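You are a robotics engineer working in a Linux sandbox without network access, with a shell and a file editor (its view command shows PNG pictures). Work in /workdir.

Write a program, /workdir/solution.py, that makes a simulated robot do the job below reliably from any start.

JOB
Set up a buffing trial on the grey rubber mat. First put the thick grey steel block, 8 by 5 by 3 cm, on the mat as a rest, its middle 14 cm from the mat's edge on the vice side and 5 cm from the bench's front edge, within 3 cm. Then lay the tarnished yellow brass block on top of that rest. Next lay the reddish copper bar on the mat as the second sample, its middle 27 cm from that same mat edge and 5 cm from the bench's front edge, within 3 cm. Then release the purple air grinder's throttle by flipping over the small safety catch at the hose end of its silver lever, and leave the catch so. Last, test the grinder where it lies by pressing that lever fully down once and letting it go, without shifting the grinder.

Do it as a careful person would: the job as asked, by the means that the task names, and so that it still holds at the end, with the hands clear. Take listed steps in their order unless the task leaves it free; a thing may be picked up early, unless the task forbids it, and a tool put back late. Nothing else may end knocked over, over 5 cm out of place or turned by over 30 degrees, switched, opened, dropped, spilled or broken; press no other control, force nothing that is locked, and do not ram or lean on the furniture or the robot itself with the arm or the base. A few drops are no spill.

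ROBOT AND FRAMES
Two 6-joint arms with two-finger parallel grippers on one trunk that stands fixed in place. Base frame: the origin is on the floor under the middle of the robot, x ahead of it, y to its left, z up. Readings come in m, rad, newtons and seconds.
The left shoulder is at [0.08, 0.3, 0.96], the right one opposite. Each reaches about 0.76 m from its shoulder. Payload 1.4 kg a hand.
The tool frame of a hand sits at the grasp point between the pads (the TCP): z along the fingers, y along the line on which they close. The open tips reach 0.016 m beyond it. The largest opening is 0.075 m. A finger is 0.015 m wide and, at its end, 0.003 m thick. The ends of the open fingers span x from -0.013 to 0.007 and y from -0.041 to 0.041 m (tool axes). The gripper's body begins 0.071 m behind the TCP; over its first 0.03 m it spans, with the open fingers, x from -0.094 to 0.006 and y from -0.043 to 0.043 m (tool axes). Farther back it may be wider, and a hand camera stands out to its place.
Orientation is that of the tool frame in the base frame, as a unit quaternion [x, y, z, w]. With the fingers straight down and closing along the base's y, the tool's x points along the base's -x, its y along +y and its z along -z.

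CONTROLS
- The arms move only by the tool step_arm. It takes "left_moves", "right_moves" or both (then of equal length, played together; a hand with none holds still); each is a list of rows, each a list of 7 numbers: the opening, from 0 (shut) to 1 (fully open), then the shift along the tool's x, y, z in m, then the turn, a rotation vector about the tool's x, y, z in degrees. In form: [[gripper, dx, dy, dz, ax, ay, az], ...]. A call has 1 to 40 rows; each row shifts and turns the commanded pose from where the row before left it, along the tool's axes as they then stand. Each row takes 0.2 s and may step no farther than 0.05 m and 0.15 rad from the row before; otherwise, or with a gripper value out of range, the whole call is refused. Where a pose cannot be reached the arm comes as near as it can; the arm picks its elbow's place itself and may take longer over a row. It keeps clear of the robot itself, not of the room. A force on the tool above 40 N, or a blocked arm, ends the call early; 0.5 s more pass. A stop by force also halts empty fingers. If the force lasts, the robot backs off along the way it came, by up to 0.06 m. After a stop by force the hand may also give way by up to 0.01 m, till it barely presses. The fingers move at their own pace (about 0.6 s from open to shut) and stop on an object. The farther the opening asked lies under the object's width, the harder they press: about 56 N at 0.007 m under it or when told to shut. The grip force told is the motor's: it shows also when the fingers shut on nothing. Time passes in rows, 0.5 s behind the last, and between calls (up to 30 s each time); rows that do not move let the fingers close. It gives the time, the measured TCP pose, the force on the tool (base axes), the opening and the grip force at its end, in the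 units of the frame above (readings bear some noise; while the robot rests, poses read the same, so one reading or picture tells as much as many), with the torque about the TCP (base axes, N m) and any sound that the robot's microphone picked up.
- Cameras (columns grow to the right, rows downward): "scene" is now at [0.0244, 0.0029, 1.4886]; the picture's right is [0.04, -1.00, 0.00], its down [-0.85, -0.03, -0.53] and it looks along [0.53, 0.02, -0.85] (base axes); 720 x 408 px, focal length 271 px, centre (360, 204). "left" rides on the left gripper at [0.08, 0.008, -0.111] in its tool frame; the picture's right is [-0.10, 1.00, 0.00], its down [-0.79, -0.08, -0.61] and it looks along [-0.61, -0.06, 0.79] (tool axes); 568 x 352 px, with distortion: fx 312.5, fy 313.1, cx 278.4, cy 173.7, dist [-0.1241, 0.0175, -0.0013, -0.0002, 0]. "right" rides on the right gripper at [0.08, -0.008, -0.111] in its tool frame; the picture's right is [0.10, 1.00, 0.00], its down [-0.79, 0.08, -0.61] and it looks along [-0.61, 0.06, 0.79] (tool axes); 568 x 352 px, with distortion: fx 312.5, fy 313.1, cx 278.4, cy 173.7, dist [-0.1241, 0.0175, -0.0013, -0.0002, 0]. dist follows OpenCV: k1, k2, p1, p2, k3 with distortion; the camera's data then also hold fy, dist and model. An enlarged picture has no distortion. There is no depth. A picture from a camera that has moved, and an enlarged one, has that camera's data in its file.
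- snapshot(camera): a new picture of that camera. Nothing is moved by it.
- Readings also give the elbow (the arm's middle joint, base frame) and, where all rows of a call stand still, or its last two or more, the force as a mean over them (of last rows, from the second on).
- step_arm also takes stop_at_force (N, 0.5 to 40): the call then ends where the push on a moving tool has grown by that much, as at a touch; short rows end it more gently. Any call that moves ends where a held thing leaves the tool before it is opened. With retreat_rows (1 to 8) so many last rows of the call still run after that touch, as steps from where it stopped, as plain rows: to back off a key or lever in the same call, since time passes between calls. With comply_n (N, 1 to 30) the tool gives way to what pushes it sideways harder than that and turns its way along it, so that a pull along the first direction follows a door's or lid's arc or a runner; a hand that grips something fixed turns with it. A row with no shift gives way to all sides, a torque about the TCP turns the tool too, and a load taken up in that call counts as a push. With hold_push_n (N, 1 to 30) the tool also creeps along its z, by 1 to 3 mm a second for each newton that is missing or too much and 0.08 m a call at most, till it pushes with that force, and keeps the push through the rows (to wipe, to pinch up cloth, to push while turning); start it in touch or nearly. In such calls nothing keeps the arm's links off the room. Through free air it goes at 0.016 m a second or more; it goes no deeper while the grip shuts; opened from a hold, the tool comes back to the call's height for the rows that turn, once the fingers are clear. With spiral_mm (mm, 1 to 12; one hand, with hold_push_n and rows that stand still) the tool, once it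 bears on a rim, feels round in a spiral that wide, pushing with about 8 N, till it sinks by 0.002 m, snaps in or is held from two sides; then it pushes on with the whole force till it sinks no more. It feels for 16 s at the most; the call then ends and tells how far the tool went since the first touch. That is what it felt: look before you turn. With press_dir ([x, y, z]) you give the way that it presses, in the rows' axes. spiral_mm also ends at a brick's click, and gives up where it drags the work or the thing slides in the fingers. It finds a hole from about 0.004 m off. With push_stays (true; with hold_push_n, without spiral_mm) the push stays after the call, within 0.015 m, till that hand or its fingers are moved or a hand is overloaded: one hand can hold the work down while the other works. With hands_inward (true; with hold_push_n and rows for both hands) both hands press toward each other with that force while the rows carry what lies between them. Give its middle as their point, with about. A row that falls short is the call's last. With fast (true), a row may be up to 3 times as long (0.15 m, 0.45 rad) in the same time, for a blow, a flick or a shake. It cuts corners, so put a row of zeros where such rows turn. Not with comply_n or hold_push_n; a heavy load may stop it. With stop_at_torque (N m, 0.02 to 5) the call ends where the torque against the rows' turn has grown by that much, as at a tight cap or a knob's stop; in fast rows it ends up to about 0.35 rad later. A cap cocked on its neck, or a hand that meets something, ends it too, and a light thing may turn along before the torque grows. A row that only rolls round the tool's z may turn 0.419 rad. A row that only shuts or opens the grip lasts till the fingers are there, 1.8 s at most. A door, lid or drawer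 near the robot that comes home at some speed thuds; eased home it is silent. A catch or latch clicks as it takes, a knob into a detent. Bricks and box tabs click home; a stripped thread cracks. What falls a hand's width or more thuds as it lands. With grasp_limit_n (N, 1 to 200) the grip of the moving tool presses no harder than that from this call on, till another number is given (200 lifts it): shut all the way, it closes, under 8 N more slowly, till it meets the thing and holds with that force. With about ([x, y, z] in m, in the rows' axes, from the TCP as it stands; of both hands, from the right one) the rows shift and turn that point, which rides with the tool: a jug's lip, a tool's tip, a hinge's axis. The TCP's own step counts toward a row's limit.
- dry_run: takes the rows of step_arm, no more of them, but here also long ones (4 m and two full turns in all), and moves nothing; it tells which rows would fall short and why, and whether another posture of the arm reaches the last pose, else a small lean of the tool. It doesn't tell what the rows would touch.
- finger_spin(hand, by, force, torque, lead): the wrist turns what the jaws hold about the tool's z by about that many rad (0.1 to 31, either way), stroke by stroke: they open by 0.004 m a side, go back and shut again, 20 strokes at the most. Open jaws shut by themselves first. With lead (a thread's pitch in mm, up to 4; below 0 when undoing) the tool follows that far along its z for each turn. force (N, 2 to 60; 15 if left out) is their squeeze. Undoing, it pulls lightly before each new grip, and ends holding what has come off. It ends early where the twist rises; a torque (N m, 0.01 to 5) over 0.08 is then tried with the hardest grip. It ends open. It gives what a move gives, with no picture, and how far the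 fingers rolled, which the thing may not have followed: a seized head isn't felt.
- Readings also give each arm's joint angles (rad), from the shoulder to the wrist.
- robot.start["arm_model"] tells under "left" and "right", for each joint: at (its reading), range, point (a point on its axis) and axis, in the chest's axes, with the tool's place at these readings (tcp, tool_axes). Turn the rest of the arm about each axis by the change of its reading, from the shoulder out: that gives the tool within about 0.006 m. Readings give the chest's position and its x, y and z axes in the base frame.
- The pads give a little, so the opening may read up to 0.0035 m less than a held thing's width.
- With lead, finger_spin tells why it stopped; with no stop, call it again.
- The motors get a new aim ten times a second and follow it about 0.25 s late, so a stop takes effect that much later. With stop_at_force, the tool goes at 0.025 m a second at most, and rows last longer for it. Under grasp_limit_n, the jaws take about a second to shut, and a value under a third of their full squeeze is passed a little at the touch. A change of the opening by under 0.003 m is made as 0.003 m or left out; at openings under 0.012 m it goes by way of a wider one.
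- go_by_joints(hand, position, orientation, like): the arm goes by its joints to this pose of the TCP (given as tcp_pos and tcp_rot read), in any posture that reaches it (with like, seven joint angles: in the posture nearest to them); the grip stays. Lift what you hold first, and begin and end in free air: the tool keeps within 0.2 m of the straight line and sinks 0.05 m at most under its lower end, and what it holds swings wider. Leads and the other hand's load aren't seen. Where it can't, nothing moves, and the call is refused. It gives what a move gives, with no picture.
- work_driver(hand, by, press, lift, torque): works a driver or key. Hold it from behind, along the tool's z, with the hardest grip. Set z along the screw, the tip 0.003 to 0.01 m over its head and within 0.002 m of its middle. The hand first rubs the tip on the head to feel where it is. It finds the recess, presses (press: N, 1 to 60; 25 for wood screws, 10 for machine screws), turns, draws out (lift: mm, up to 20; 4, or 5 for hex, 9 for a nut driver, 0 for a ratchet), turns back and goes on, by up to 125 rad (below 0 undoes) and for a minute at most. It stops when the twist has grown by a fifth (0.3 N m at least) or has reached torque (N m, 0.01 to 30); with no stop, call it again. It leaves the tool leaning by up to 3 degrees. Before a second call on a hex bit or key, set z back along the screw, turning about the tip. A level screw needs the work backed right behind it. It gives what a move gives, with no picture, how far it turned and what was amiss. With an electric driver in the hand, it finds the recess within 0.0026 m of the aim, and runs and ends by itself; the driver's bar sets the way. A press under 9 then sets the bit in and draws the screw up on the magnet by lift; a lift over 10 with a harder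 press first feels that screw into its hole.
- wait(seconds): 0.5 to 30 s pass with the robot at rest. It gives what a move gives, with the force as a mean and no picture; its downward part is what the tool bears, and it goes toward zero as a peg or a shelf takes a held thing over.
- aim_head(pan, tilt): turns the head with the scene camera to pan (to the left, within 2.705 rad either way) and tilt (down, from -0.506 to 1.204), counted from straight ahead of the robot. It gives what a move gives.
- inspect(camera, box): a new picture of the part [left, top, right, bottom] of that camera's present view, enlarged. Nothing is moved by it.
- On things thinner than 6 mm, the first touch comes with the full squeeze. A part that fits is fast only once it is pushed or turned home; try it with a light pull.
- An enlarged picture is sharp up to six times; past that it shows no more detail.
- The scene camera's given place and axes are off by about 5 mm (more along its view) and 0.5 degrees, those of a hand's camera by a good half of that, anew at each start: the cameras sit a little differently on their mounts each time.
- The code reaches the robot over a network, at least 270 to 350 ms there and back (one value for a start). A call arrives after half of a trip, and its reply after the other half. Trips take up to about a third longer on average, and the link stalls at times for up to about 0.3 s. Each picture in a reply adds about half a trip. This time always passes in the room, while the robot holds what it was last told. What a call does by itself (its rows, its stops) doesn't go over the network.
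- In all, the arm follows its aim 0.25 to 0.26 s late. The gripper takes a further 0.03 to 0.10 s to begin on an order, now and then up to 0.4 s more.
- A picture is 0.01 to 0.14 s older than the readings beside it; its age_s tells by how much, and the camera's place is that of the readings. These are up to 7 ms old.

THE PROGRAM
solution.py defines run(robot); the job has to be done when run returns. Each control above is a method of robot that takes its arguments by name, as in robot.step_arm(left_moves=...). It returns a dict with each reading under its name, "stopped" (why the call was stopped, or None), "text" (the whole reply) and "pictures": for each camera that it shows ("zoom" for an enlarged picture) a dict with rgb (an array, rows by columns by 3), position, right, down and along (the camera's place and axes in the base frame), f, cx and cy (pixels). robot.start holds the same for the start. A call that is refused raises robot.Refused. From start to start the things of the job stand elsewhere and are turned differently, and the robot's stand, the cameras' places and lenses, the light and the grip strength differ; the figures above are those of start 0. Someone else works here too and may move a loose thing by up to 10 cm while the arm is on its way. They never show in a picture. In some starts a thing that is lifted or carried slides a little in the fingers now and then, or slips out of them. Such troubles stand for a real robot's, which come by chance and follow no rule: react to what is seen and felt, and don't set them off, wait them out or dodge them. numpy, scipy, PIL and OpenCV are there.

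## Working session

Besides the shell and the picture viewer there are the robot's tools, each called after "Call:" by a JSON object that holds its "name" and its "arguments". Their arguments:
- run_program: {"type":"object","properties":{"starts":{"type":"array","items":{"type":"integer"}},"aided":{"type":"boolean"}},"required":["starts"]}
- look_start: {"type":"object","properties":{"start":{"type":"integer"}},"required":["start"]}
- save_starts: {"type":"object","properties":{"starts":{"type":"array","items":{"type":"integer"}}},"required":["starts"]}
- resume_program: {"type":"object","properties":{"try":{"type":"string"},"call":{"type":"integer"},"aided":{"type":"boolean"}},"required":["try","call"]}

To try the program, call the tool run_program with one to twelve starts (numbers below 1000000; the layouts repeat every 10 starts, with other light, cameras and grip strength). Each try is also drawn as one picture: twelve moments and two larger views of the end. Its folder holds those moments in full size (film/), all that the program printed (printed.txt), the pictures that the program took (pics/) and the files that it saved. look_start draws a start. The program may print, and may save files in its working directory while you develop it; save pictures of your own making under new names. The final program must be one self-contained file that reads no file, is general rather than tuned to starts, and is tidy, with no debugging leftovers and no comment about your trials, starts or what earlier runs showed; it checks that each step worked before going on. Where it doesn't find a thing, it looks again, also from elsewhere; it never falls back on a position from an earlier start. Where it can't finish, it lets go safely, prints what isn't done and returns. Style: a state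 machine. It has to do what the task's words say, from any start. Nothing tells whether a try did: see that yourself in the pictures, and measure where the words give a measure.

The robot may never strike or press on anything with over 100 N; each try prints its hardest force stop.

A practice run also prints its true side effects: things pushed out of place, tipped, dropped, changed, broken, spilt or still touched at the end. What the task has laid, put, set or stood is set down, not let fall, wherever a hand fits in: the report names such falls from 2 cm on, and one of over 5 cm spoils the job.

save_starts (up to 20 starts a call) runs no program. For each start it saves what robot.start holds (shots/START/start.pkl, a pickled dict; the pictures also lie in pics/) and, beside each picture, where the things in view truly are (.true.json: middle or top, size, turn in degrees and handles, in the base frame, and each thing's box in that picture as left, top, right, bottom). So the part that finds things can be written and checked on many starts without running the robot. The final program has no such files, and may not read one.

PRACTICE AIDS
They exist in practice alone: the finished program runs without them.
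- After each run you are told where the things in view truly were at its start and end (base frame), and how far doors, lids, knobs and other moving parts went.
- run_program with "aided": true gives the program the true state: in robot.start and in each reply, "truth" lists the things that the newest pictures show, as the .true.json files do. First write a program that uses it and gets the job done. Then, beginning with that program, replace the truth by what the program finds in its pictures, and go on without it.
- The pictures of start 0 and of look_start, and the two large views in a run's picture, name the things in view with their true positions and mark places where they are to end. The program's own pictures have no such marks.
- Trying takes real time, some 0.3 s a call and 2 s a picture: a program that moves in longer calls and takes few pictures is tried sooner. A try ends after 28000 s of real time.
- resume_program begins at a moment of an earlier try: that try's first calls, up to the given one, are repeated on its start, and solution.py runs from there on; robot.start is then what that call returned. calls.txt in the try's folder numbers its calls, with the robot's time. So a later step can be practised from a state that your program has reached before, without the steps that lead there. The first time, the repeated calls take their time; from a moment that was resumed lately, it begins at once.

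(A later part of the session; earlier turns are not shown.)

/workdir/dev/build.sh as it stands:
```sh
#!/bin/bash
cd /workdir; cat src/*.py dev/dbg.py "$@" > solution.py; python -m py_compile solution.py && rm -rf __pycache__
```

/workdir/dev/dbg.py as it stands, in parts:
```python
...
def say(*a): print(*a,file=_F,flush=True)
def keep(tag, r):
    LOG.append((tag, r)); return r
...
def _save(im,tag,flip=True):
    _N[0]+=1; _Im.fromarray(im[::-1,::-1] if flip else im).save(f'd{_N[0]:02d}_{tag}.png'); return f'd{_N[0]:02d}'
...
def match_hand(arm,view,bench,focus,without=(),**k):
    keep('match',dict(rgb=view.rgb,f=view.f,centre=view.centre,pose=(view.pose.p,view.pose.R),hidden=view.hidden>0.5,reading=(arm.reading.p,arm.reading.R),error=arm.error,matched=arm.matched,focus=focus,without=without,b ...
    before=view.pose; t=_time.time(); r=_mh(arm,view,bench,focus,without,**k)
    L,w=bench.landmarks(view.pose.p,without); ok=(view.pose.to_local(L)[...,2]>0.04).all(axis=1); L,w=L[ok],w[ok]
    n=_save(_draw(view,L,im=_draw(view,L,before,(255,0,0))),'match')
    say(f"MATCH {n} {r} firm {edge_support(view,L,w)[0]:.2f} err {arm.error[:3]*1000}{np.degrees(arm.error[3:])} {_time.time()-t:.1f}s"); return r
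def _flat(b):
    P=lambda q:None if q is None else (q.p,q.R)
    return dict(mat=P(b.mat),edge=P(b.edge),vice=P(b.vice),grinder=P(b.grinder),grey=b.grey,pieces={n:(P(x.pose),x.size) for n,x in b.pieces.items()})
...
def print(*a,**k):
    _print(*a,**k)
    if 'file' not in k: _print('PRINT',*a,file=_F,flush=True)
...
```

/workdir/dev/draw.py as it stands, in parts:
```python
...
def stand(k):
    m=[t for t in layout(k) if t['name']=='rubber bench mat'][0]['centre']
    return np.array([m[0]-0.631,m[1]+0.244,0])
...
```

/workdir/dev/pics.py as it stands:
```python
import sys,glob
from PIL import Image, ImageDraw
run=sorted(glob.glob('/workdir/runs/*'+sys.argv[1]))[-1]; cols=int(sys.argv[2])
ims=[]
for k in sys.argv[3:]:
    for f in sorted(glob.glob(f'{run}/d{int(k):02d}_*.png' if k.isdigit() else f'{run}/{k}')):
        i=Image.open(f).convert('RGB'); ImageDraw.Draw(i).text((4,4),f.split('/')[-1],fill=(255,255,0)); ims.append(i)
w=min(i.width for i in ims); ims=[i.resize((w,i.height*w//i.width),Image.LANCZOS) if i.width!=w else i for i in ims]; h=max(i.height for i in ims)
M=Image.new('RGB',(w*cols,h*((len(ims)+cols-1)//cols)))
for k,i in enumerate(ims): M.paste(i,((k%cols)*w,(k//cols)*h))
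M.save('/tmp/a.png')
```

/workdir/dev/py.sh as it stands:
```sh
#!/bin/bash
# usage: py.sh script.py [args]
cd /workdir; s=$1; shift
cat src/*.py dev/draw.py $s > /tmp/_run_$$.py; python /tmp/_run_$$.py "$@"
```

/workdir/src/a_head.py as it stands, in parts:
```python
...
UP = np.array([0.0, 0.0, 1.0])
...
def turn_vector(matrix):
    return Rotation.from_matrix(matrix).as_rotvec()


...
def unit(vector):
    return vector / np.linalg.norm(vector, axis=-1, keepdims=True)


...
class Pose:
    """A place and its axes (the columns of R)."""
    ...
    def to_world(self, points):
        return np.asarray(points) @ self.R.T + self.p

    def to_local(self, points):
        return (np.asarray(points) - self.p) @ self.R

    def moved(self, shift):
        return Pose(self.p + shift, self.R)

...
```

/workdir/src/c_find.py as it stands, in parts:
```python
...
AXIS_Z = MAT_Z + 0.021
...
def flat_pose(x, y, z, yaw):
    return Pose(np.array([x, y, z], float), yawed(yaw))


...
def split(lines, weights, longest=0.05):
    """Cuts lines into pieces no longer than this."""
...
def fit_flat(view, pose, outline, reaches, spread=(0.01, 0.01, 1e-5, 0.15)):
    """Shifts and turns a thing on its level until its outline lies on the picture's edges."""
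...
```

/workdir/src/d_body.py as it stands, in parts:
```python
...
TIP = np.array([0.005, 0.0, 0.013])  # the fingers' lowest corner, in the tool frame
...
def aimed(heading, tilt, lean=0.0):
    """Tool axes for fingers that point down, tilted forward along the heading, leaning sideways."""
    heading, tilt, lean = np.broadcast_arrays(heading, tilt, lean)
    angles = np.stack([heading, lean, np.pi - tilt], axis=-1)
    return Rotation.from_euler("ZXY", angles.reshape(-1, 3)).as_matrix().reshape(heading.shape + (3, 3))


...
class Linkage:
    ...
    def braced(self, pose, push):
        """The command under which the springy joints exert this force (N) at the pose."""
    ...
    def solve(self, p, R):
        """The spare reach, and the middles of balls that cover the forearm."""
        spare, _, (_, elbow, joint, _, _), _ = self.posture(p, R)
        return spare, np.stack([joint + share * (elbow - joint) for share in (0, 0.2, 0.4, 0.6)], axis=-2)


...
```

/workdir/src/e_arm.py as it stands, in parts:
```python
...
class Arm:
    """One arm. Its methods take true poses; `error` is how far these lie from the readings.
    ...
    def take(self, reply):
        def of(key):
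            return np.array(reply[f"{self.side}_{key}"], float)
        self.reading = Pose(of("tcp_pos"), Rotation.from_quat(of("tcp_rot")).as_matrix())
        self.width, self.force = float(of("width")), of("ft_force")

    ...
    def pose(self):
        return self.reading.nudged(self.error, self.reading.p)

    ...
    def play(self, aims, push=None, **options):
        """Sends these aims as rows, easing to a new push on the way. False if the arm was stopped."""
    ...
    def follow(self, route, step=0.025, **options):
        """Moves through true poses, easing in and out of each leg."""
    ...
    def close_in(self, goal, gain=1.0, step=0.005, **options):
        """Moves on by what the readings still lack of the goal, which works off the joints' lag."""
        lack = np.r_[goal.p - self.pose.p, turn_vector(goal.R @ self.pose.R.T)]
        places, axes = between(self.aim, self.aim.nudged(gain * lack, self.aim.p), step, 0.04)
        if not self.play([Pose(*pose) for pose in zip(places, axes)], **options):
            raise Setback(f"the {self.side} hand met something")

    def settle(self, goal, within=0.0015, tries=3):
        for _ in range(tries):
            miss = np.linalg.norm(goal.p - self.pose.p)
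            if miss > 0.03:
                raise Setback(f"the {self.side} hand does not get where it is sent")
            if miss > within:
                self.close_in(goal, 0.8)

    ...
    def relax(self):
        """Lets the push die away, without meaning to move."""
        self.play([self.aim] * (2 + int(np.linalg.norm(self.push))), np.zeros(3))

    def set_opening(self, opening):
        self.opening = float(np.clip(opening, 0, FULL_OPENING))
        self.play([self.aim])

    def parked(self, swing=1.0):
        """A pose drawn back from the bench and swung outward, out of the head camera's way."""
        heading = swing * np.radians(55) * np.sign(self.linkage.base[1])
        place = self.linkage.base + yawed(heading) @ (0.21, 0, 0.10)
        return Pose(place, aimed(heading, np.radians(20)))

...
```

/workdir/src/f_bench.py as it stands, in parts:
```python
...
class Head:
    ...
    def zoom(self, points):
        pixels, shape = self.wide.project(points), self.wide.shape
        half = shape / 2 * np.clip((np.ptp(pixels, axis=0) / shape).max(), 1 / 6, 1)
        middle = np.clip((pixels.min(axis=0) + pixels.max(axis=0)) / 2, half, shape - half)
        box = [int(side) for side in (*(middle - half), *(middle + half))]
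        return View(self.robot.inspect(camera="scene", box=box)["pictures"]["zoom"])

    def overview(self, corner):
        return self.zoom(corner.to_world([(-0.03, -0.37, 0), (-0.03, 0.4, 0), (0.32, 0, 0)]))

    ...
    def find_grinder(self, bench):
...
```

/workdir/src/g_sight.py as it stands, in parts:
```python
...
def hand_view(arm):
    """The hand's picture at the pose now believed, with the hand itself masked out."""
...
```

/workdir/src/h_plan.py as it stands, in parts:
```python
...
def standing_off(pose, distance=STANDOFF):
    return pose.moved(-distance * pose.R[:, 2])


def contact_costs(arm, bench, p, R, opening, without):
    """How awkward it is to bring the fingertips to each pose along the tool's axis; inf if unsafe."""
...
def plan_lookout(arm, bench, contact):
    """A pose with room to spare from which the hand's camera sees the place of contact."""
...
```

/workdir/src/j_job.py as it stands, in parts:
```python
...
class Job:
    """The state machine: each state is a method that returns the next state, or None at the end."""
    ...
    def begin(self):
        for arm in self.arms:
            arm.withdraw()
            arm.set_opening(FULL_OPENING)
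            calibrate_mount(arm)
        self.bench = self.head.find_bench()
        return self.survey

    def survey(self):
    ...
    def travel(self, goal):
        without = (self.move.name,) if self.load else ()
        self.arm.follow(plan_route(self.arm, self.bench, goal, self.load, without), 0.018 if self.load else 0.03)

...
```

```bash
cd /workdir && python dev/pics.py 010_start2 2 6 10 15 17; tail -3 runs/010_start2/log.txt | cut -c1-250
```

```text
 t 76.8 r follow<experiment n8 p[585.1  -8.8 975.3] lag[ -0.3   3.7 -27.2][ 0.5 -0.2  0.2] F[4.9 2.3 1.1] w0.0  right hand out of reach, approached as far as the arm can: row 5 (row 5: the arm is stretched; short by 0.008 m and 0.017 rad) 
   tip [-35.7   0.3  53.6] F [ 3.3 -4.3  1.1] [('throttle safety ', {'centre': [0.598, -0.002, 0.948]}), ('throttle lever', {'centre': [0.604, 0.029, 0.943]}), ('air die grinder', {'centre': [0.607, 0.034, 0.913], 'yaw': -11.0})]
 t 83.5 r follow<travel n23 p[ 189.  -468.1 1014.7] lag[  8.7   4.1 -45.2][ 1.9 -0.5  1.4] F[-0.9  4.  -3.5] w0.0  
```

View /tmp/a.png

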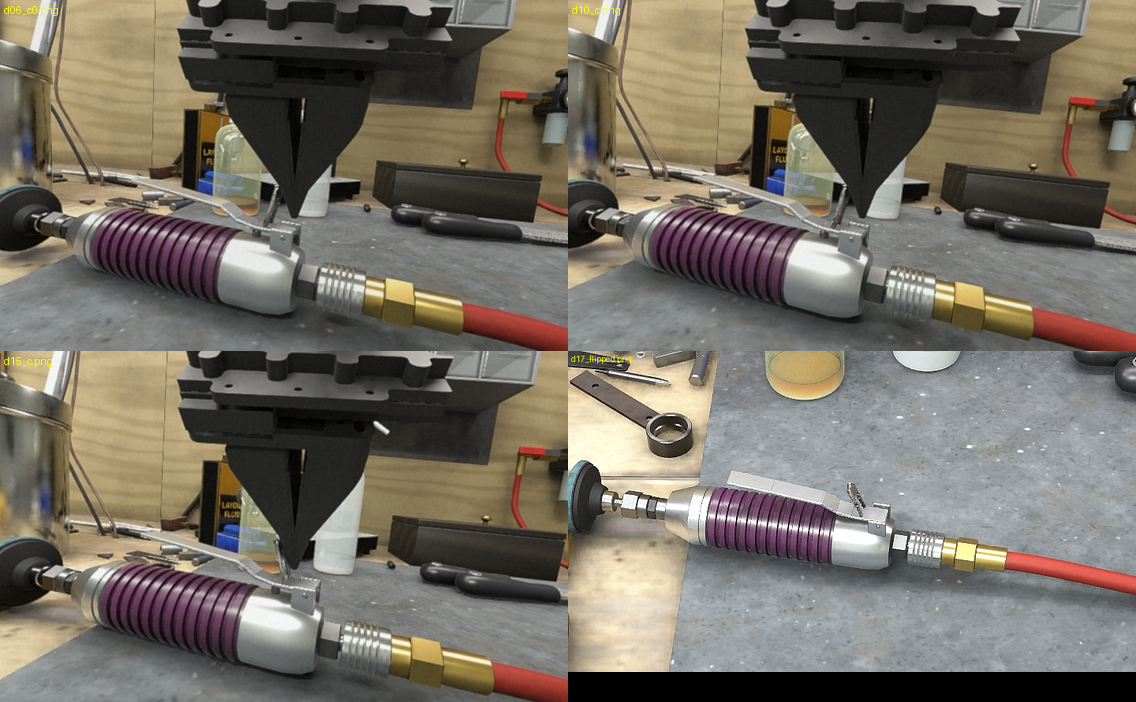

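```bash
cd /workdir && cat > /tmp/t.py <<'E'
np.set_printoptions(precision=1)
class FakeRobot: pass
for k in (0,2,1,5):
    rb=FakeRobot(); rb.start=pickle.load(open(f'shots/{k}/start.pkl','rb')); o=stand(k)
    arms=[Arm(rb,s) for s in ('left','right')]
    g=flat_pose(0.552+o[0],0.007+o[1],AXIS_Z,np.radians(78))
    g=g.moved(g.R@(0.019,0,0))
    print('layout',k, arms[0].linkage.base, arms[0].linkage.upper, arms[0].linkage.fore, arms[0].linkage.link, arms[0].linkage.wrist)
    for arm,nm,pt,push in ((arms[0],'collar',(0.05,0,0.02),(0,0,-12)),(arms[1],'collar',(0.05,0,0.02),(0,0,-12)),(arms[0],'catch',(-0.05,0,0.04),(0,0,-5)),(arms[1],'catch',(-0.05,0,0.04),(0,0,-5)),(arms[0],'lever',(0.015,0,0.03),(0,0,-15)),(arms[1],'lever',(0.015,0,0.03),(0,0,-15)),(arms[1],'coupler',(-0.10,0,0.011),(0,0,-15))):
        P=g.to_world(pt); out=np.arctan2(*(P-arm.linkage.base)[1::-1]); row=[]
        for tilt in (40,50,55,60,70):
            R=aimed(out,np.radians(tilt)); p=Pose(P-R@TIP,R); c=arm.linkage.braced(p,np.array(push,float))
            row.append((round(1000*float(arm.solve(p.p,p.R)[0])),round(1000*float(arm.solve(c.p,c.R)[0]))))
        print('  ',arm.side,nm,'out',round(np.degrees(out)),row)
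E
dev/py.sh /tmp/t.py; python - <<'E'
import json
for k in range(10):
    T={}
    for c in ['scene','left','right']:
        for t in json.load(open(f'/workdir/shots/{k}/pics/000_{c}.true.json'))['things']:
            T.setdefault(t['name'],t)
    print(k,[ (T[n].get('centre'),T[n].get('yaw')) for n in ('air die grinder','throttle safety catch') if n in T])
E
```

```text
layout 0 [0.1 0.3 1. ] 0.2640383305506987 0.2522607579470101 0.07403078120306818 [-0.  -0.  -0.2]
   left collar out -24 [(63, 70), (108, 117), (129, 140), (150, 161), (158, 149)]
   right collar out 36 [(-6, -5), (38, 44), (59, 67), (79, 88), (115, 126)]
   left catch out -34 [(28, 30), (73, 76), (95, 98), (115, 120), (153, 158)]
   right catch out 30 [(51, 53), (95, 99), (117, 121), (138, 143), (166, 162)]
   left lever out -28 [(52, 60), (96, 108), (118, 131), (138, 152), (165, 155)]
   right lever out 34 [(14, 19), (58, 68), (80, 91), (100, 113), (137, 151)]
   right coupler out 26 [(92, 102), (137, 150), (158, 170), (165, 153), (137, 125)]
layout 2 [0.1 0.3 1. ] 0.26403531960705556 0.25224997522299186 0.07394244174446502 [-0.  -0.  -0.2]
   left collar out -22 [(21, 26), (65, 73), (87, 96), (107, 117), (143, 155)]
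   right collar out 34 [(-44, -44), (-1, 0), (20, 25), (40, 47), (75, 84)]
   left catch out -31 [(-10, -10), (34, 37), (56, 59), (76, 80), (113, 118)]
   right catch out 27 [(11, 12), (55, 58), (77, 80), (97, 101), (135, 139)]
   left lever out -25 [(11, 15), (55, 64), (76, 87), (97, 109), (133, 148)]
   right lever out 32 [(-25, -24), (19, 25), (40, 48), (60, 70), (96, 109)]
   right coupler out 23 [(50, 58), (94, 106), (116, 128), (136, 150), (158, 158)]
layout 1 [0.1 0.3 1. ] 0.2639654901686962 0.2522389938134071 0.07395908288220945 [-0.  -0.  -0.2]
   left collar out -26 [(3, 4), (46, 53), (67, 76), (88, 97), (123, 135)]
   right collar out 30 [(-19, -19), (25, 30), (46, 53), (65, 74), (101, 111)]
   left catch out -35 [(-35, -35), (9, 11), (30, 33), (51, 54), (87, 91)]
   right catch out 23 [(30, 32), (75, 78), (96, 100), (117, 121), (155, 160)]
   left lever out -29 [(-10, -10), (34, 41), (55, 65), (75, 86), (111, 125)]
   right lever out 28 [(-2, -1), (43, 51), (64, 74), (84, 96), (120, 134)]
   right coupler out 19 [(67, 76), (111, 124), (133, 146), (153, 168), (153, 145)]
layout 5 [0.1 0.3 1. ] 0.26397003617835113 0.25228588941912705 0.07401056267240486 [-0.   0.  -0.2]
   left collar out -28 [(-60, -60), (-17, -17), (4, 6), (23, 29), (58, 66)]
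   right collar out 24 [(-39, -39), (4, 7), (25, 30), (45, 52), (80, 89)]
   left catch out -36 [(-100, -99), (-56, -56), (-35, -35), (-15, -15), (20, 22)]
   right catch out 17 [(3, 4), (47, 50), (69, 72), (89, 93), (126, 131)]
   left lever out -31 [(-74, -73), (-30, -30), (-9, -9), (10, 15), (45, 55)]
   right lever out 22 [(-24, -24), (20, 26), (41, 49), (61, 71), (97, 110)]
   right coupler out 13 [(35, 42), (79, 90), (100, 112), (120, 134), (156, 170)]
0 [([0.552, 0.007, 0.912], -12.0)]
1 [([0.602, -0.043, 0.912], -12.0)]
2 [([0.602, 0.007, 0.912], -12.0)]
3 [([0.602, -0.043, 0.912], -12.0)]
4 [([0.552, 0.007, 0.912], -12.0)]
5 [([0.652, -0.093, 0.912], -12.0), ([0.643, -0.137, 0.948], None)]
6 [([0.602, -0.043, 0.912], -12.0)]
7 [([0.552, 0.007, 0.912], -12.0)]
8 [([0.602, 0.007, 0.912], -12.0)]
9 [([0.602, -0.043, 0.912], -12.0)]
```

```bash
cd /workdir && cat > /tmp/exp.py <<'E'
def tipped(g,x,z,R,y=0.0):
    return Pose(g.to_world((x,y,z))-R@TIP,R)
def shot(arm,tag):
    v=hand_view(arm); v.hidden[:]=0; _save(v.rgb,tag)
def headshot(job,tag):
    v=job.head.zoom(job.bench.grinder.to_world([(-0.09,0,0.02),(0.04,0,0.02)])); _save(v.rgb,tag,False); keep(tag,dict(rgb=v.rgb,f=v.f,centre=v.centre,pose=(v.pose.p,v.pose.R),bench=_flat(job.bench)))
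def state(arm,g):
    T={x['name']:x for x in arm.reply.get('truth') or []}
    say('   tip',g.to_local(arm.pose.to_world(TIP))*1000,'push',g.R.T@arm.push,'F',g.R.T@arm.force,[(k[:14],x.get('now',x.get('centre'))) for k,x in T.items() if 'catch' in k or 'lever' in k or 'die' in k])
def best_pose(arm,b,x,z,skew):
    g=b.grinder
    H,Tl=np.array(list(itertools.product(np.radians(np.arange(-45,46,5)),np.radians(np.arange(35,66,3))))).T
    R=aimed(g.yaw-np.pi/2+H,Tl); p=g.to_world((x,0,z))-R@TIP
    c=contact_costs(arm,b,p,R,0.0,('grinder',))+((H-skew[0])/skew[1])**2+((Tl-0.7)/0.3)**2
    k=c.argmin(); say('POSE',arm.side,np.degrees(H[k]),np.degrees(Tl[k]),c[k]); return Pose(p[k],R[k])
def come(job,arm,contact,focus):
    b=job.bench; job.arm=arm; arm.set_opening(0)
    job.travel(plan_lookout(arm,b,contact))
    match_hand(arm,hand_view(arm),b,focus)
    job.travel(standing_off(contact,0.05).moved(0.008*UP))
    v=hand_view(arm); match_hand(arm,v,b,focus)
    gg,firm,seen=fit_flat(v,b.grinder,grinder_outline,(4,3,2),(0.004,0.004,0.003,0.02))
    say('GFIT',b.grinder.to_local(gg.p)*1000,np.degrees(gg.yaw-b.grinder.yaw),firm,seen)
    over=contact.moved(0.008*UP)
    arm.close_in(standing_off(over,0.02)); arm.close_in(over); arm.settle(over)
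def experiment(robot):
    job=Job(robot); job.begin(); job.head.survey(job.bench); b=job.bench; g=b.grinder
    headshot(job,'upright')
    left,right=job.arms
    hold=best_pose(left,b,0.047,0.02,(-0.4,0.4))
    come(job,left,hold,g.to_world((0.04,0,0.02))); state(left,g)
    left.close_in(hold,step=0.003); state(left,g); shot(left,'l0')
    left.play([left.aim]*10,-15*UP); state(left,g); shot(left,'l1')
    start=best_pose(right,b,-0.082,0.044,(0.15,0.2)); R=start.R
    come(job,right,start,g.to_world((-0.06,0,0.03))); arm=right
    arm.close_in(start); arm.settle(start); state(arm,g); shot(arm,'c0')
    f=0; last=-0.082; still=0
    for it in range(24):
        x,y,z=g.to_local(arm.pose.to_world(TIP))
        still=still+1 if x-last<0.001 else 0
        if x>-0.046 or f>=17 or (x>-0.054 and still>=3): break
        if x-last<0.003: f+=1.5
        zz=np.interp(x,(-0.064,-0.05),(0.044,0.037)); dip=np.interp(x,(-0.075,-0.05),(0.0,0.6))
        aim=arm.aim.moved(g.R@(x-last,-0.6*y,0.7*(zz-z))); last=x
        arm.play([aim]*2,g.R@(f*np.cos(dip),0,-f*np.sin(dip))); state(arm,g)
        if it%3==2: shot(arm,'c')
    shot(arm,'cend')
    arm.relax(); state(arm,g)
    arm.follow([arm.pose.moved(g.R@(-0.008,0,0.012))],0.005); arm.follow([standing_off(arm.pose,0.05).moved(0.01*UP)],0.012); state(arm,g); shot(arm,'after')
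    job.travel(arm.parked()); arm.matched=False
    job.arm=arm=left; arm.relax(); state(arm,g)
    arm.follow([arm.pose.moved(0.012*UP)],0.005); arm.follow([standing_off(arm.pose,0.05).moved(0.02*UP)],0.012); state(arm,g)
    job.travel(arm.parked()); arm.matched=False
    headshot(job,'flipped')
    b.overview=job.head.overview(b.mat); g2=job.head.find_grinder(b); say('MOVED',g.to_local(g2.p)*1000,np.degrees(g2.yaw-g.yaw)); g=b.grinder=g2
    arm=right; start=best_pose(arm,b,0.015,0.043,(0.7,0.4))
    come(job,arm,start,g.to_world((0.015,0,0.03)))
    arm.close_in(start,step=0.003); state(arm,g); shot(arm,'p0')
    f=0; last=g.to_local(arm.pose.to_world(TIP))[2]
    for it in range(16):
        x,y,z=g.to_local(arm.pose.to_world(TIP))
        f+=1.5
        aim=arm.aim.moved(g.R@(0.5*(0.015-x),-0.5*y,z-last)); last=z
        arm.play([aim]*2,-f*UP); state(arm,g)
        if it%4==3: shot(arm,'p')
    arm.relax(); state(arm,g)
    arm.follow([arm.pose.moved(0.03*UP)],0.005); state(arm,g); shot(arm,'pend')
    job.travel(arm.parked()); headshot(job,'end')
E
dev/build.sh /tmp/exp.py
```

```text
(no output)
```

Call:
{"name": "run_program", "arguments": {"starts": [2], "aided": true}}

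```text
start 2: the program ran to its end; ended at 106 s after 60 calls; force stops 0; side effects: none; picture: runs/011_start2/film.png
truly, at the start (base frame, m): rough steel block middle [0.511, 0.207, 0.895], turned -173.0 degrees; rubber bench mat top [0.525, -0.16, 0.888], turned -90.0 degrees; tarnished brass block middle [0.606, 0.208, 0.89], turned -180.0 degrees; tarnished copper bar middle [0.568, 0.281, 0.888], turned 0.0 degrees; throttle lever middle [0.601, 0.001, 0.942], turned to -0.0 degrees (shut 0.0, open 10.0); vice jaw middle [0.418, 0.438, 0.955], slid to -0.0004 (shut -0.036, open 0.07); vice handle middle [0.324, 0.438, 0.933], turned to -39.4 degrees (shut 0.0, open 360.0); vice tommy bar middle [0.321, 0.48, 0.882], slid to -0.0 (shut 0.0, open 0.132); air hose coupler middle [0.58, -0.097, 0.908], turned -12.0 degrees; fine buffing disc middle [0.635, 0.157, 0.909], turned -12.0 degrees; grinder spindle middle [0.631, 0.136, 0.909], turned to 0.0 degrees (shut 0.0, open 360.0); rubber bench mat middle [0.681, -0.244, 0.884], turned -91.0 degrees; coupler locking sleeve middle [0.584, -0.076, 0.908], slid to -0.0 (shut 0.0, open 0.005); lamp power switch middle [0.429, 0.0, 0.767], turned to 14.0 degrees (shut -14.0, open 14.0); air die grinder middle [0.602, 0.007, 0.912], turned -12.0 degrees; stainless rag can middle [0.75, 0.34, 0.971], turned -90.0 degrees
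truly, at the end (base frame, m): rough steel block middle [0.511, 0.207, 0.895], turned -173.0 degrees; rubber bench mat top [0.525, -0.16, 0.888], turned -90.0 degrees; tarnished brass block middle [0.606, 0.208, 0.89], turned -180.0 degrees; tarnished copper bar middle [0.568, 0.281, 0.888], turned 0.0 degrees; throttle safety catch middle [0.593, -0.037, 0.948], turned to -0.0 degrees (shut 0.0, open 65.0); throttle lever middle [0.601, 0.001, 0.942], turned to -0.0 degrees (shut 0.0, open 10.0); air die grinder middle [0.602, 0.007, 0.912], turned -12.0 degrees; grinder spindle middle [0.631, 0.136, 0.909], turned to -0.1 degrees (shut 0.0, open 360.0); fine buffing disc middle [0.635, 0.157, 0.909], turned -12.0 degrees; coupler locking sleeve middle [0.584, -0.076, 0.908], slid to -0.0 (shut 0.0, open 0.005); steel bushing middle [0.725, 0.138, 0.888], turned -90.0 degrees; air hose coupler middle [0.58, -0.096, 0.908], turned -12.0 degrees; oil bottle nozzle cap middle [0.793, 0.038, 1.03], turned -90.0 degrees; cutting oil bottle middle [0.793, 0.038, 0.953], turned -90.0 degrees; drilled steel strap middle [0.771, 0.183, 0.881], turned -129.0 degrees; pin punch middle [0.825, 0.121, 0.885], turned 174.0 degrees
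truly, parts that move: throttle lever turns from 0 (shut) to 10 (open) degrees: -0 at the start, -0 to -0 on the way, -0 at the end; vice jaw slides from -36 (shut) to 70 (open) mm: -0.4 at the start, -0.4 to -0.4 on the way, -0.4 at the end; vice handle turns from 0 (shut) to 360 (open) degrees: -39.4 at the start, -39.4 to -39.4 on the way, -39.4 at the end; vice tommy bar slides from 0 (shut) to 132 (open) mm: -0 at the start, -0 to -0 on the way, -0 at the end; grinder spindle turns from 0 (shut) to 360 (open) degrees: 0 at the start, -0.1 to 0 on the way, -0.1 at the end; coupler locking sleeve slides from 0 (shut) to 5 (open) mm: -0 at the start, -0 to -0 on the way, -0 at the end; lamp power switch turns from -14 (shut) to 14 (open) degrees: 14 at the start, 14 to 14 on the way, 14 at the end; throttle safety catch turns from 0 (shut) to 65 (open) degrees: -0 at the start, -0 to -0 on the way, -0 at the end
EXCEPTION ad, without), 0.018 if self.load else 0.03)
                    ~~~~~~~~~~^^^^^^^^^^^^^^^^^^^^^^^^^^^^^^^^^^^^^^^^^^^^^^^^
  File "solution.py", line 1314, in plan_route
    raise Setback(f"no clear way was found for the {arm.side} hand")
<run_path>.Setback: no clear way was found for the left hand
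```

```bash
cd /workdir && cut -c1-230 runs/011_start2/log.txt | tail -n +9 | head -80
```

```text
SURVEY d03 19s edge [445.7 117.7 880. ] -0.7 vice [ -1.5 315.6  -0. ] grinder (array([155.9, -87.4,  29. ]), np.float64(76.7)) steel[60.8 90.4 15. ]7 brass[150.9  91.6  10. ]-0 copper[116.2 163.6   8. ]0
POSE left -20.0 44.0 0.06750880278978448
 t 35.7 l set_opening<come n1 p[ 181.4  470.8 1058.3] lag[ 1.  -1.  -1.6][-0.3  0.1 -0.3] F[-1.9 -1.  -2.2] w0.0  
 t 41.0 l follow<travel n18 p[ 547.7  117.7 1015.6] lag[-1.1  2.3  1.8][ 0.2 -0.3  0.6] F[-10.    2.4  -3.9] w0.0  
MATCH d05 True firm 0.93 err [ 4.   8.  -1.7][-1.7  3.5 -2.8] 1.5s
 t 44.6 l follow<travel n3 p[574.5  98.6 987.6] lag[-3.4  2.2  1.8][ 0.1  0.3 -0.4] F[-10.5   4.   -3.1] w0.0  
MATCH d06 True firm 0.92 err [ 1.7 10.2 -0.9][-1.6  4.1 -3.6] 0.2s
GFIT [-2.7 -3.5 -1.9] -0.769351655132314 0.9351934563913736 1.0
 t 47.7 l close_in<come n8 p[595.4  84.8 964.2] lag[-3.3  2.1  1.7][ 0.3  0.4 -0.4] F[-4.8  2.4 -0.9] w0.0  
 t 49.4 l close_in<come n4 p[607.   76.3 950.8] lag[-3.1  1.1  2.6][ 0.   0.2 -0.1] F[-6.4  3.2 -1.6] w0.0  
   tip [46.  -0.4 29. ] push [0. 0. 0.] F [ 1.6  7.  -1.6] [('throttle safet', -0.0), ('throttle lever', -0.0), ('air die grinde', [0.602, 0.007, 0.912])]
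 t 50.9 l close_in<experiment n3 p[610.6  76.8 947.5] lag[0.6 0.6 8.3][-0.3 -0.6 -0. ] F[ 5.6 -2.3  2. ] w0.0  
   tip [47.3 -4.  25.7] push [0. 0. 0.] F [-0.9 -6.   2. ] [('throttle safet', -0.0), ('throttle lever', -0.0), ('air die grinde', [0.602, 0.007, 0.912])]
 t 54.9 l experiment<run n10 p[618.2  71.  947.8] lag[ 8.2 -5.2  8.6][-1.5 -2.6 -0.3] F[0.3 0.2 1.6] w0.0 stopped in row 10 (left hand): the arm was blocked (hand on something outside); the commanded pose is now the measured one s
   tip [ 43.2 -13.1  26.3] push [  0.   0. -15.] F [ 0.3 -0.2  1.6] [('throttle safet', -0.0), ('throttle lever', -0.0), ('air die grinde', [0.602, 0.007, 0.912])]
POSE right 10.0 47.0 0.17586030487736268
 t 57.0 r set_opening<come n1 p[ 180.1 -471.3 1059.7] lag[-0.3  0.9 -0.2][0.2 0.2 0.1] F[ 0.  -1.3 -0.4] w0.0  stops so far: 1 
 t 62.7 r follow<travel n22 p[ 500.5  -48.9 1035.6] lag[-2.1 -2.2  1.9][ 0.3  0.2 -0.6] F[-5.8 -5.4 -3.4] w0.0  stops so far: 1 
MATCH d09 True firm 0.95 err [-8.6  3.1 -2.9][-1.8 -1.4 -1.6] 0.7s
 t 65.5 r follow<travel n3 p[ 535.2  -48.1 1009.2] lag[-3.9  0.7  1.6][-0.2  0.1 -0.3] F[-7.3 -3.9 -3.1] w0.0  stops so far: 1 
MATCH d10 True firm 0.96 err [-11.2   5.5  -2.5][-1.8 -1.3 -1.2] 0.2s
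GFIT [ 0.3 -0.8 -0.5] 0.10039941549064785 0.953033195443222 0.8446093123672103
 t 68.5 r close_in<come n8 p[560.6 -49.1 987.4] lag[-4.4  1.7  1.8][0.  0.4 0.1] F[-6.5 -3.  -2.8] w0.0  stops so far: 1 
 t 70.4 r close_in<come n5 p[575.3 -52.3 972.4] lag[-4.8  0.4  0.8][-0.   0.6  0. ] F[-6.2 -2.5 -2.2] w0.0  stops so far: 1 
 t 71.4 r close_in<settle n1 p[576.8 -51.  974.5] lag[-3.7  0.6  2. ][0.2 0.3 0. ] F[-7.3 -3.8 -2. ] w0.0  stops so far: 1 
 t 72.4 r close_in<settle n1 p[577.  -50.9 975.1] lag[-2.6  0.7  3.4][ 0.4 -0.  -0. ] F[4.7 2.2 2.1] w0.0  stops so far: 1 
 t 73.5 r close_in<settle n1 p[576.2 -49.3 973.5] lag[-2.4  2.3  3.1][ 0.5 -0.   0.1] F[-5.6 -3.6 -0.4] w0.0  stops so far: 1 
 t 74.8 r close_in<experiment n2 p[575.8 -49.8 961.7] lag[-2.3  3.4 -0.6][0.5 0.3 0.2] F[1.6 0.9 0.1] w0.0  stops so far: 1 
 t 75.9 r close_in<settle n1 p[576.5 -51.4 961.7] lag[-1.5  2.8 -3.7][0.4 0.5 0.1] F[ 0.2  0.2 -0.1] w0.0  stops so far: 1 
 t 76.9 r close_in<settle n1 p[576.2 -51.3 962. ] lag[-1.1  2.5 -6.4][0.4 0.8 0.1] F[5.6 3.6 1.1] w0.0  stops so far: 1 
 t 77.9 r close_in<settle n1 p[575.6 -51.1 961.7] lag[-1.3  2.4 -9.5][0.3 1.  0.2] F[8.4 5.  2.1] w0.0  stops so far: 1 
   tip [-82.2   0.1  40.2] push [0. 0. 0.] F [ 6.8 -7.   2.1] [('throttle safet', -0.0), ('throttle lever', -0.0), ('air die grinde', [0.602, 0.007, 0.912])]
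 t 79.8 r experiment<run n2 p[576.5 -43.7 967.9] lag[-0.5 10.  -5.9][1.3 0.  0.8] F[6.5 3.1 1.6] w0.0  stops so far: 1 
   tip [-74.5   0.8  46.5] push [1.5 0.  0. ] F [ 4.5 -5.6  1.6] [('throttle safet', -0.0), ('throttle lever', -0.0), ('air die grinde', [0.602, 0.007, 0.912])]
 t 81.0 r experiment<run n2 p[578.5 -35.4 983.3] lag[-0.7 10.9 11.2][ 2.3 -1.5  1.3] F[-5.5 -4.2 -2.5] w0.0  stops so far: 1 
   tip [-65.6   0.5  62.1] push [ 1.5 -0.  -0. ] F [-5.4  4.4 -2.5] [('throttle safet', -0.0), ('throttle lever', -0.0), ('air die grinde', [0.602, 0.007, 0.912])]
 t 82.2 r experiment<run n2 p[579.8 -27.6 969.4] lag[-1.7 10.2 10. ][ 2.1 -1.   1.5] F[-1.2 -2.6  0.8] w0.0  stops so far: 1 
   tip [-57.7   1.1  48.1] push [ 1.5  0.  -0.3] F [-2.8  0.6  0.8] [('throttle safet', -0.0), ('throttle lever', -0.0), ('air die grinde', [0.602, 0.007, 0.912])]
 t 84.1 r experiment<run n2 p[579.7 -20.8 954.4] lag[-4.3  9.5  0. ][1.5 0.4 1.3] F[-5.7 -4.6 -2.2] w0.0  stops so far: 1 
   tip [-51.4   3.1  33. ] push [ 1.4 -0.  -0.6] F [-5.8  4.5 -2.2] [('throttle safet', -0.0), ('throttle lever', -0.0), ('air die grinde', [0.602, 0.007, 0.912])]
 t 85.4 r experiment<run n2 p[583.5 -15.8 959.3] lag[-3.8  8.7  1.6][ 1.7 -0.   1.3] F[-5.8 -3.2 -1.6] w0.0  stops so far: 1 
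   tip [-45.6   0.4  37.9] push [ 1.3 -0.  -0.8] F [-4.4  4.9 -1.6] [('throttle safet', -0.0), ('throttle lever', -0.0), ('air die grinde', [0.602, 0.007, 0.912])]
 t 87.4 r relax<experiment n3 p[585.3 -21.1 960.1] lag[-2.   3.4  2.4][ 0.8 -0.1  0.4] F[-4.5 -2.9 -0.7] w0.0  stops so far: 1 
   tip [-50.6  -2.6  38.7] push [0. 0. 0.] F [-3.9  3.7 -0.7] [('throttle safet', -0.0), ('throttle lever', -0.0), ('air die grinde', [0.602, 0.007, 0.912])]
 t 89.0 r follow<experiment n4 p[581.9 -23.8 963.2] lag[-1.6  5.1 -8.9][-0.2  0.5  0. ] F[-3.4 -2.2 -2. ] w0.0  stops so far: 1 
 t 91.1 r follow<experiment n6 p[545.9 -19.4 995.3] lag[  0.7   2.6 -11.8][-0.4  1.1  0.4] F[3.1 2.8 0.3] w0.0  stops so far: 1 
   tip [-58.2  36.4  73.7] push [0. 0. 0.] F [ 3.4 -2.4  0.3] [('throttle safet', -0.0), ('throttle lever', -0.0), ('air die grinde', [0.602, 0.007, 0.912])]
 t 97.5 r follow<travel n21 p[ 181.6 -471.  1058.4] lag[ 1.2  1.3 -1.5][0.  0.2 0.2] F[-1.3  4.2 -5.4] w0.0  stops so far: 1 
 t102.4 l relax<experiment n17 p[612.3  72.9 944.1] lag[-5.9  1.9 -3.7][0.5 1.6 0.1] F[-3.5  2.  -0.4] w0.0  stops so far: 1 
   tip [43.8 -6.6 22.4] push [0. 0. 0.] F [ 1.1  3.9 -0.4] [('throttle safet', -0.0), ('throttle lever', -0.0), ('air die grinde', [0.602, 0.007, 0.912])]
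 t103.8 l follow<experiment n3 p[605.6  75.3 949.2] lag[-6.7  2.4 -6.9][ 0.9  1.9 -0. ] F[-5.8  2.2 -1.4] w0.0  stops so far: 1 
 t106.0 l follow<experiment n7 p[573.   93.3 989.1] lag[ -4.1  -1.2 -16.4][1.3 2.9 0.2] F[ 0.8 -1.  -1.5] w0.0  stops so far: 1 
   tip [54.9 37.5 66.9] push [0. 0. 0.] F [-0.8 -1.  -1.5] [('throttle safet', -0.0), ('throttle lever', -0.0), ('air die grinde', [0.602, 0.007, 0.912])]
Traceback (most recent call last):
  File "solution.py", line 1536, in run
    try: globals().get('experiment',_run)(robot)
         ~~~~~~~~~~~~~~~~~~~~~~~~~~~~~~~~^^^^^^^
  File "solution.py", line 1591, in experiment
    job.travel(arm.parked()); arm.matched=False
    ~~~~~~~~~~^^^^^^^^^^^^^^
  File "solution.py", line 1436, in travel
    self.arm.follow(plan_route(self.arm, self.bench, goal, self.load, without), 0.018 if self.load else 0.03)
                    ~~~~~~~~~~^^^^^^^^^^^^^^^^^^^^^^^^^^^^^^^^^^^^^^^^^^^^^^^^
  File "solution.py", line 1314, in plan_route
    raise Setback(f"no clear way was found for the {arm.side} hand")
<run_path>.Setback: no clear way was found for the left hand
```

```bash
cd /workdir && grep -n "blocked" runs/011_start2/log.txt | cut -c100-700; sed -n 20,30p runs/011_start2/calls.txt | cut -c1-300; python dev/pics.py 011_start2 2 6 7 8 11 12 13
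```

```text
1.6] w0.0 stopped in row 10 (left hand): the arm was blocked (hand on something outside); the commanded pose is now the measured one stops so far: 1 
20 35.7 s step_arm
21 41.0 s step_arm
22 41.4 s inspect
23 44.6 s step_arm
24 44.9 s inspect
25 47.7 s step_arm
26 49.4 s step_arm
27 50.9 s step_arm
28 51.1 s inspect
29 54.9 s step_arm
30 55.3 s inspect
```

View /tmp/a.png

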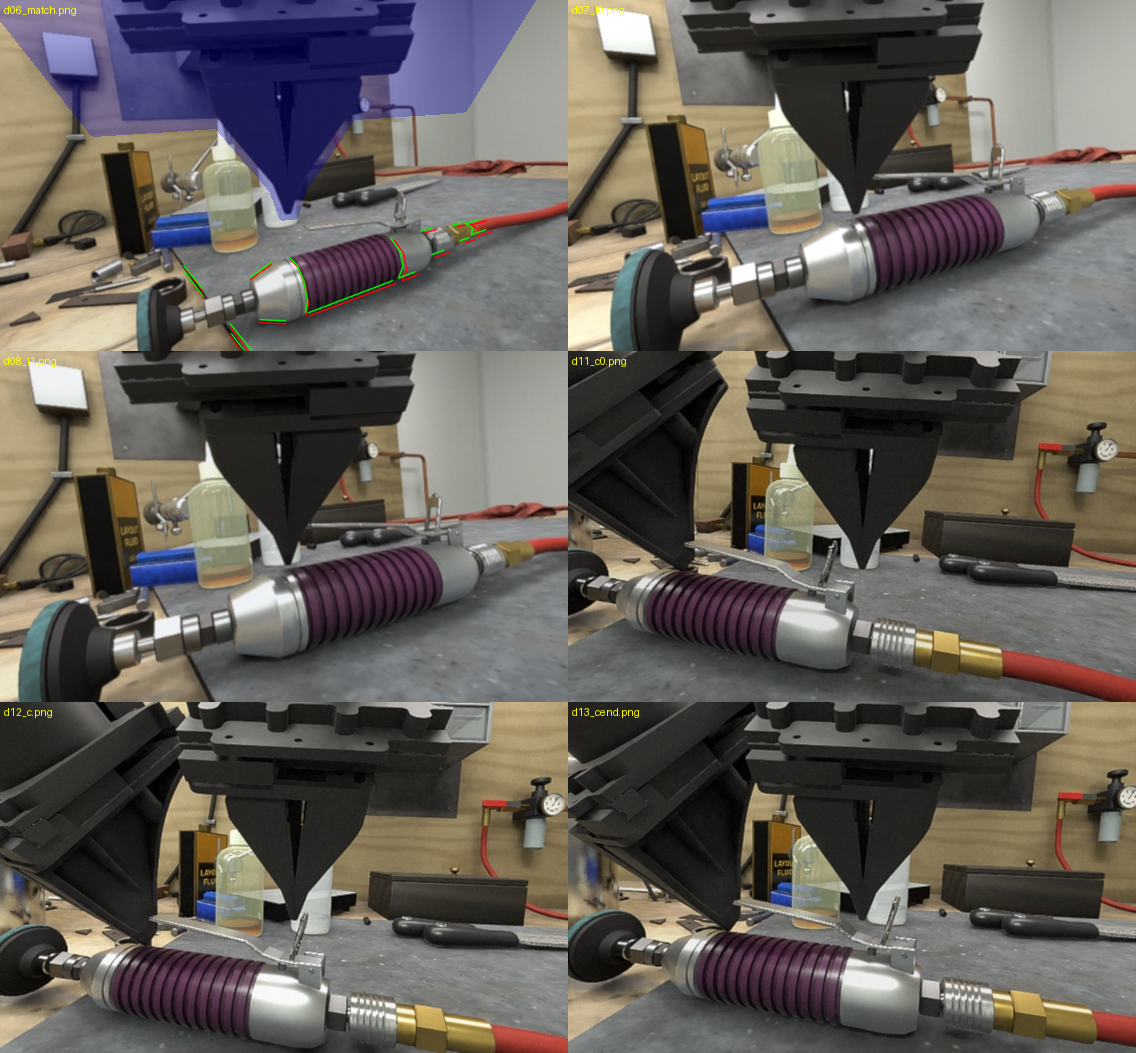

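```bash
cd /workdir && ls runs/011_start2/pics | grep png | tr '\n' ' '; cat runs/011_start2/pics/$(ls runs/011_start2/pics | grep json | tail -1); python - <<'E'
from PIL import Image
import glob
r='/workdir/runs/011_start2/'
ims=[]
for n,box in ((7,(200,100,460,260)),(8,(200,100,460,260)),(11,(200,130,400,290)),(12,(200,130,400,290))):
    i=Image.open(glob.glob(r+f'd{n:02d}_*')[0]).crop(box); k=640/i.width; ims.append(i.resize((640,int(i.height*k)),Image.BICUBIC))
M=Image.new('RGB',(1280,910))
for k,i in enumerate(ims): M.paste(i,((k%2)*640,(k//2)*395))
M.save('/tmp/a.png')
E
```

```text
000_left.png 000_right.png 000_scene.png 005_zoom.png 010_zoom.png 012_scene.png 013_zoom.png 014_zoom.png 015_zoom.png 016_zoom.png 017_zoom.png 019_zoom.png 020_zoom.png 021_zoom.png 023_zoom.png 027_zoom.png 029_zoom.png 034_zoom.png 037_zoom.png 041_zoom.png 043_zoom.png 055_zoom.png 060_zoom.png 063_zoom.png 068_zoom.png {"position": [0.4229, -0.03, 1.0197], "right": [-0.0443, 0.9982, -0.0418], "down": [0.129, 0.0471, 0.9905], "along": [0.9907, 0.0385, -0.1308], "f": 262.7, "cx": 276.6, "cy": 171.7, "age_s": 0.027}
```

View /tmp/a.png

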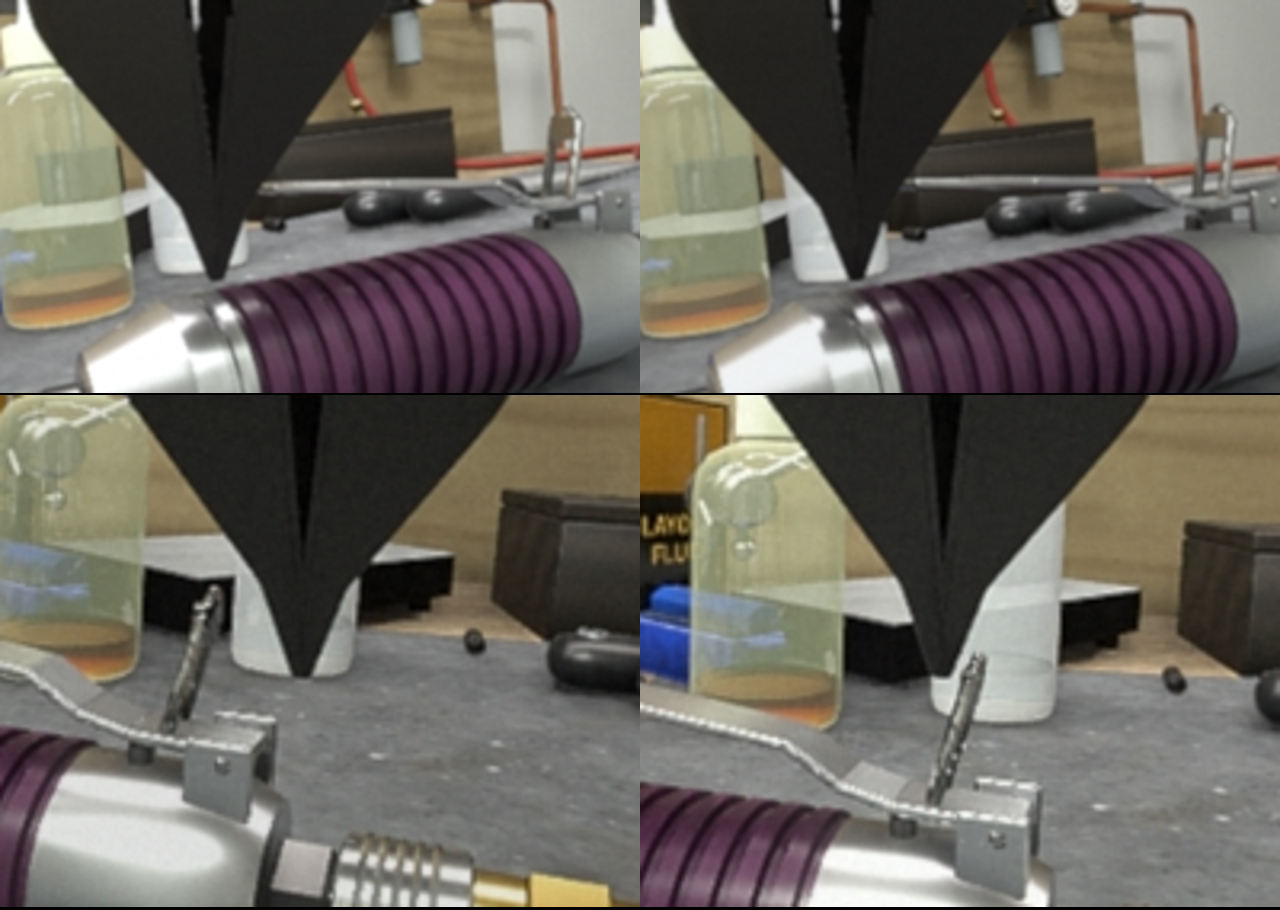

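```bash
cd /workdir && cat > /tmp/exp.py <<'E'
def raw(arm,rows,tag,**k):
    """rows: world shifts (mm)"""
    out=[]
    for d in rows:
        d=np.array(d,float)/1000; out.append([0,*(arm.command.R.T@d).tolist(),0,0,0]); arm.command=arm.command.moved(d)
    r=arm.robot.step_arm(**{arm.side+'_moves':out},**k); arm.take(r); arm.aim=arm.command
    show(arm,tag)
def show(arm,tag):
    r=arm.reply
    txt=[l for l in r['text'].split('\n') if not l.startswith(('left_','right_','clock','chest','head','left joints','right joints','pictures','stops so'))]
    q=np.array(r[arm.side+'_joint angles'])
    say(f"{tag} t{r['clock']:.1f} p{(arm.reading.p-P0[0])*1000} lag{(arm.reading.p-arm.command.p)*1000}{np.degrees(turn_vector(arm.reading.R@arm.command.R.T))} dq{(q-P0[1])*1000} F{arm.force}",*txt); P0[1]=q
P0=[0,0]
def experiment(robot):
    job=Job(robot); job.begin(); job.head.survey(job.bench); b=job.bench
    arm=job.arm=job.arms[1]; arm.set_opening(0)
    R=aimed(0.0,np.radians(47)); pt=b.edge.to_world((0.115,-0.2,0.07))
    job.travel(Pose(pt+(-0.02,-0.05,0.03),R)); P0[0]=arm.command.p.copy(); show(arm,'start')
    for v in (5,5,2,10):
        n=20//v
        raw(arm,[(0,0,v)]*n,f'up{v}'); raw(arm,[(0,0,-v)]*n,f'down{v}')
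    for k in range(7): raw(arm,[(0,0,2)],'s+')
    for k in range(7): raw(arm,[(0,0,-2)],'s-')
    raw(arm,[(0,0,0)],'still')
    raw(arm,[(0,0,5)]*4+[(0,0,-5)]*4,'updown')
    for k in range(3): raw(arm,[(0.6,3,0)]*4,'lat')
    raw(arm,[(-1.8,-9,0)]*4,'back')
    raw(arm,[(0,0,5),(0,0,-10),(0,0,10),(0,0,-8),(0,0,6),(0,0,-3)],'dither')
    raw(arm,[(0,0,5)]*4+[(0,0,-5)]*4+[(0,0,-2)],'updown-2')
    raw(arm,[(0,0,5)]*4+[(0,0,-5)]*4+[(0,0,-2)],'updown-2')
    raw(arm,[(-5,0,0)]*4+[(5,0,0)]*4,'backforth')
    raw(arm,[(0,-5,0)]*4+[(0,5,0)]*4,'side')
    low=Pose(b.edge.to_world((0.08,-0.27,0.008))-R@TIP,R)
    arm.follow([low.moved(0.02*UP)],0.01); arm.follow([low.moved(-0.005*UP)],0.003); P0[0]=arm.reading.p.copy(); show(arm,'low')
    arm.aim=arm.reading
    for f in range(2,25,2):
        ok=arm.play([arm.aim]*2,-f*UP); show(arm,f'f{f}')
        if not ok: break
    arm.push=np.zeros(3) if not ok else arm.push
    arm.relax(); arm.follow([low.moved(0.02*UP)],0.01); arm.follow([low.moved(-0.002*UP)],0.003); show(arm,'low')
    d=unit(arm.linkage.braced(arm.reading,-UP).p-arm.reading.p); say('dir',d,(arm.linkage.braced(arm.reading,-UP).p-arm.reading.p)*1000)
    for f in (5,10,15,15):
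        raw(arm,[(0,0,0)]*10,f'hp{f}',hold_push_n=f,press_dir=(arm.command.R.T@d).tolist(),push_stays=True)
    arm.take(robot.wait(seconds=2)); show(arm,'wait')
    raw(arm,[(0,0,5)]*4,'up'); raw(arm,[(0,0,5)]*4,'up')
E
dev/build.sh /tmp/exp.py
```

```text
(no output)
```

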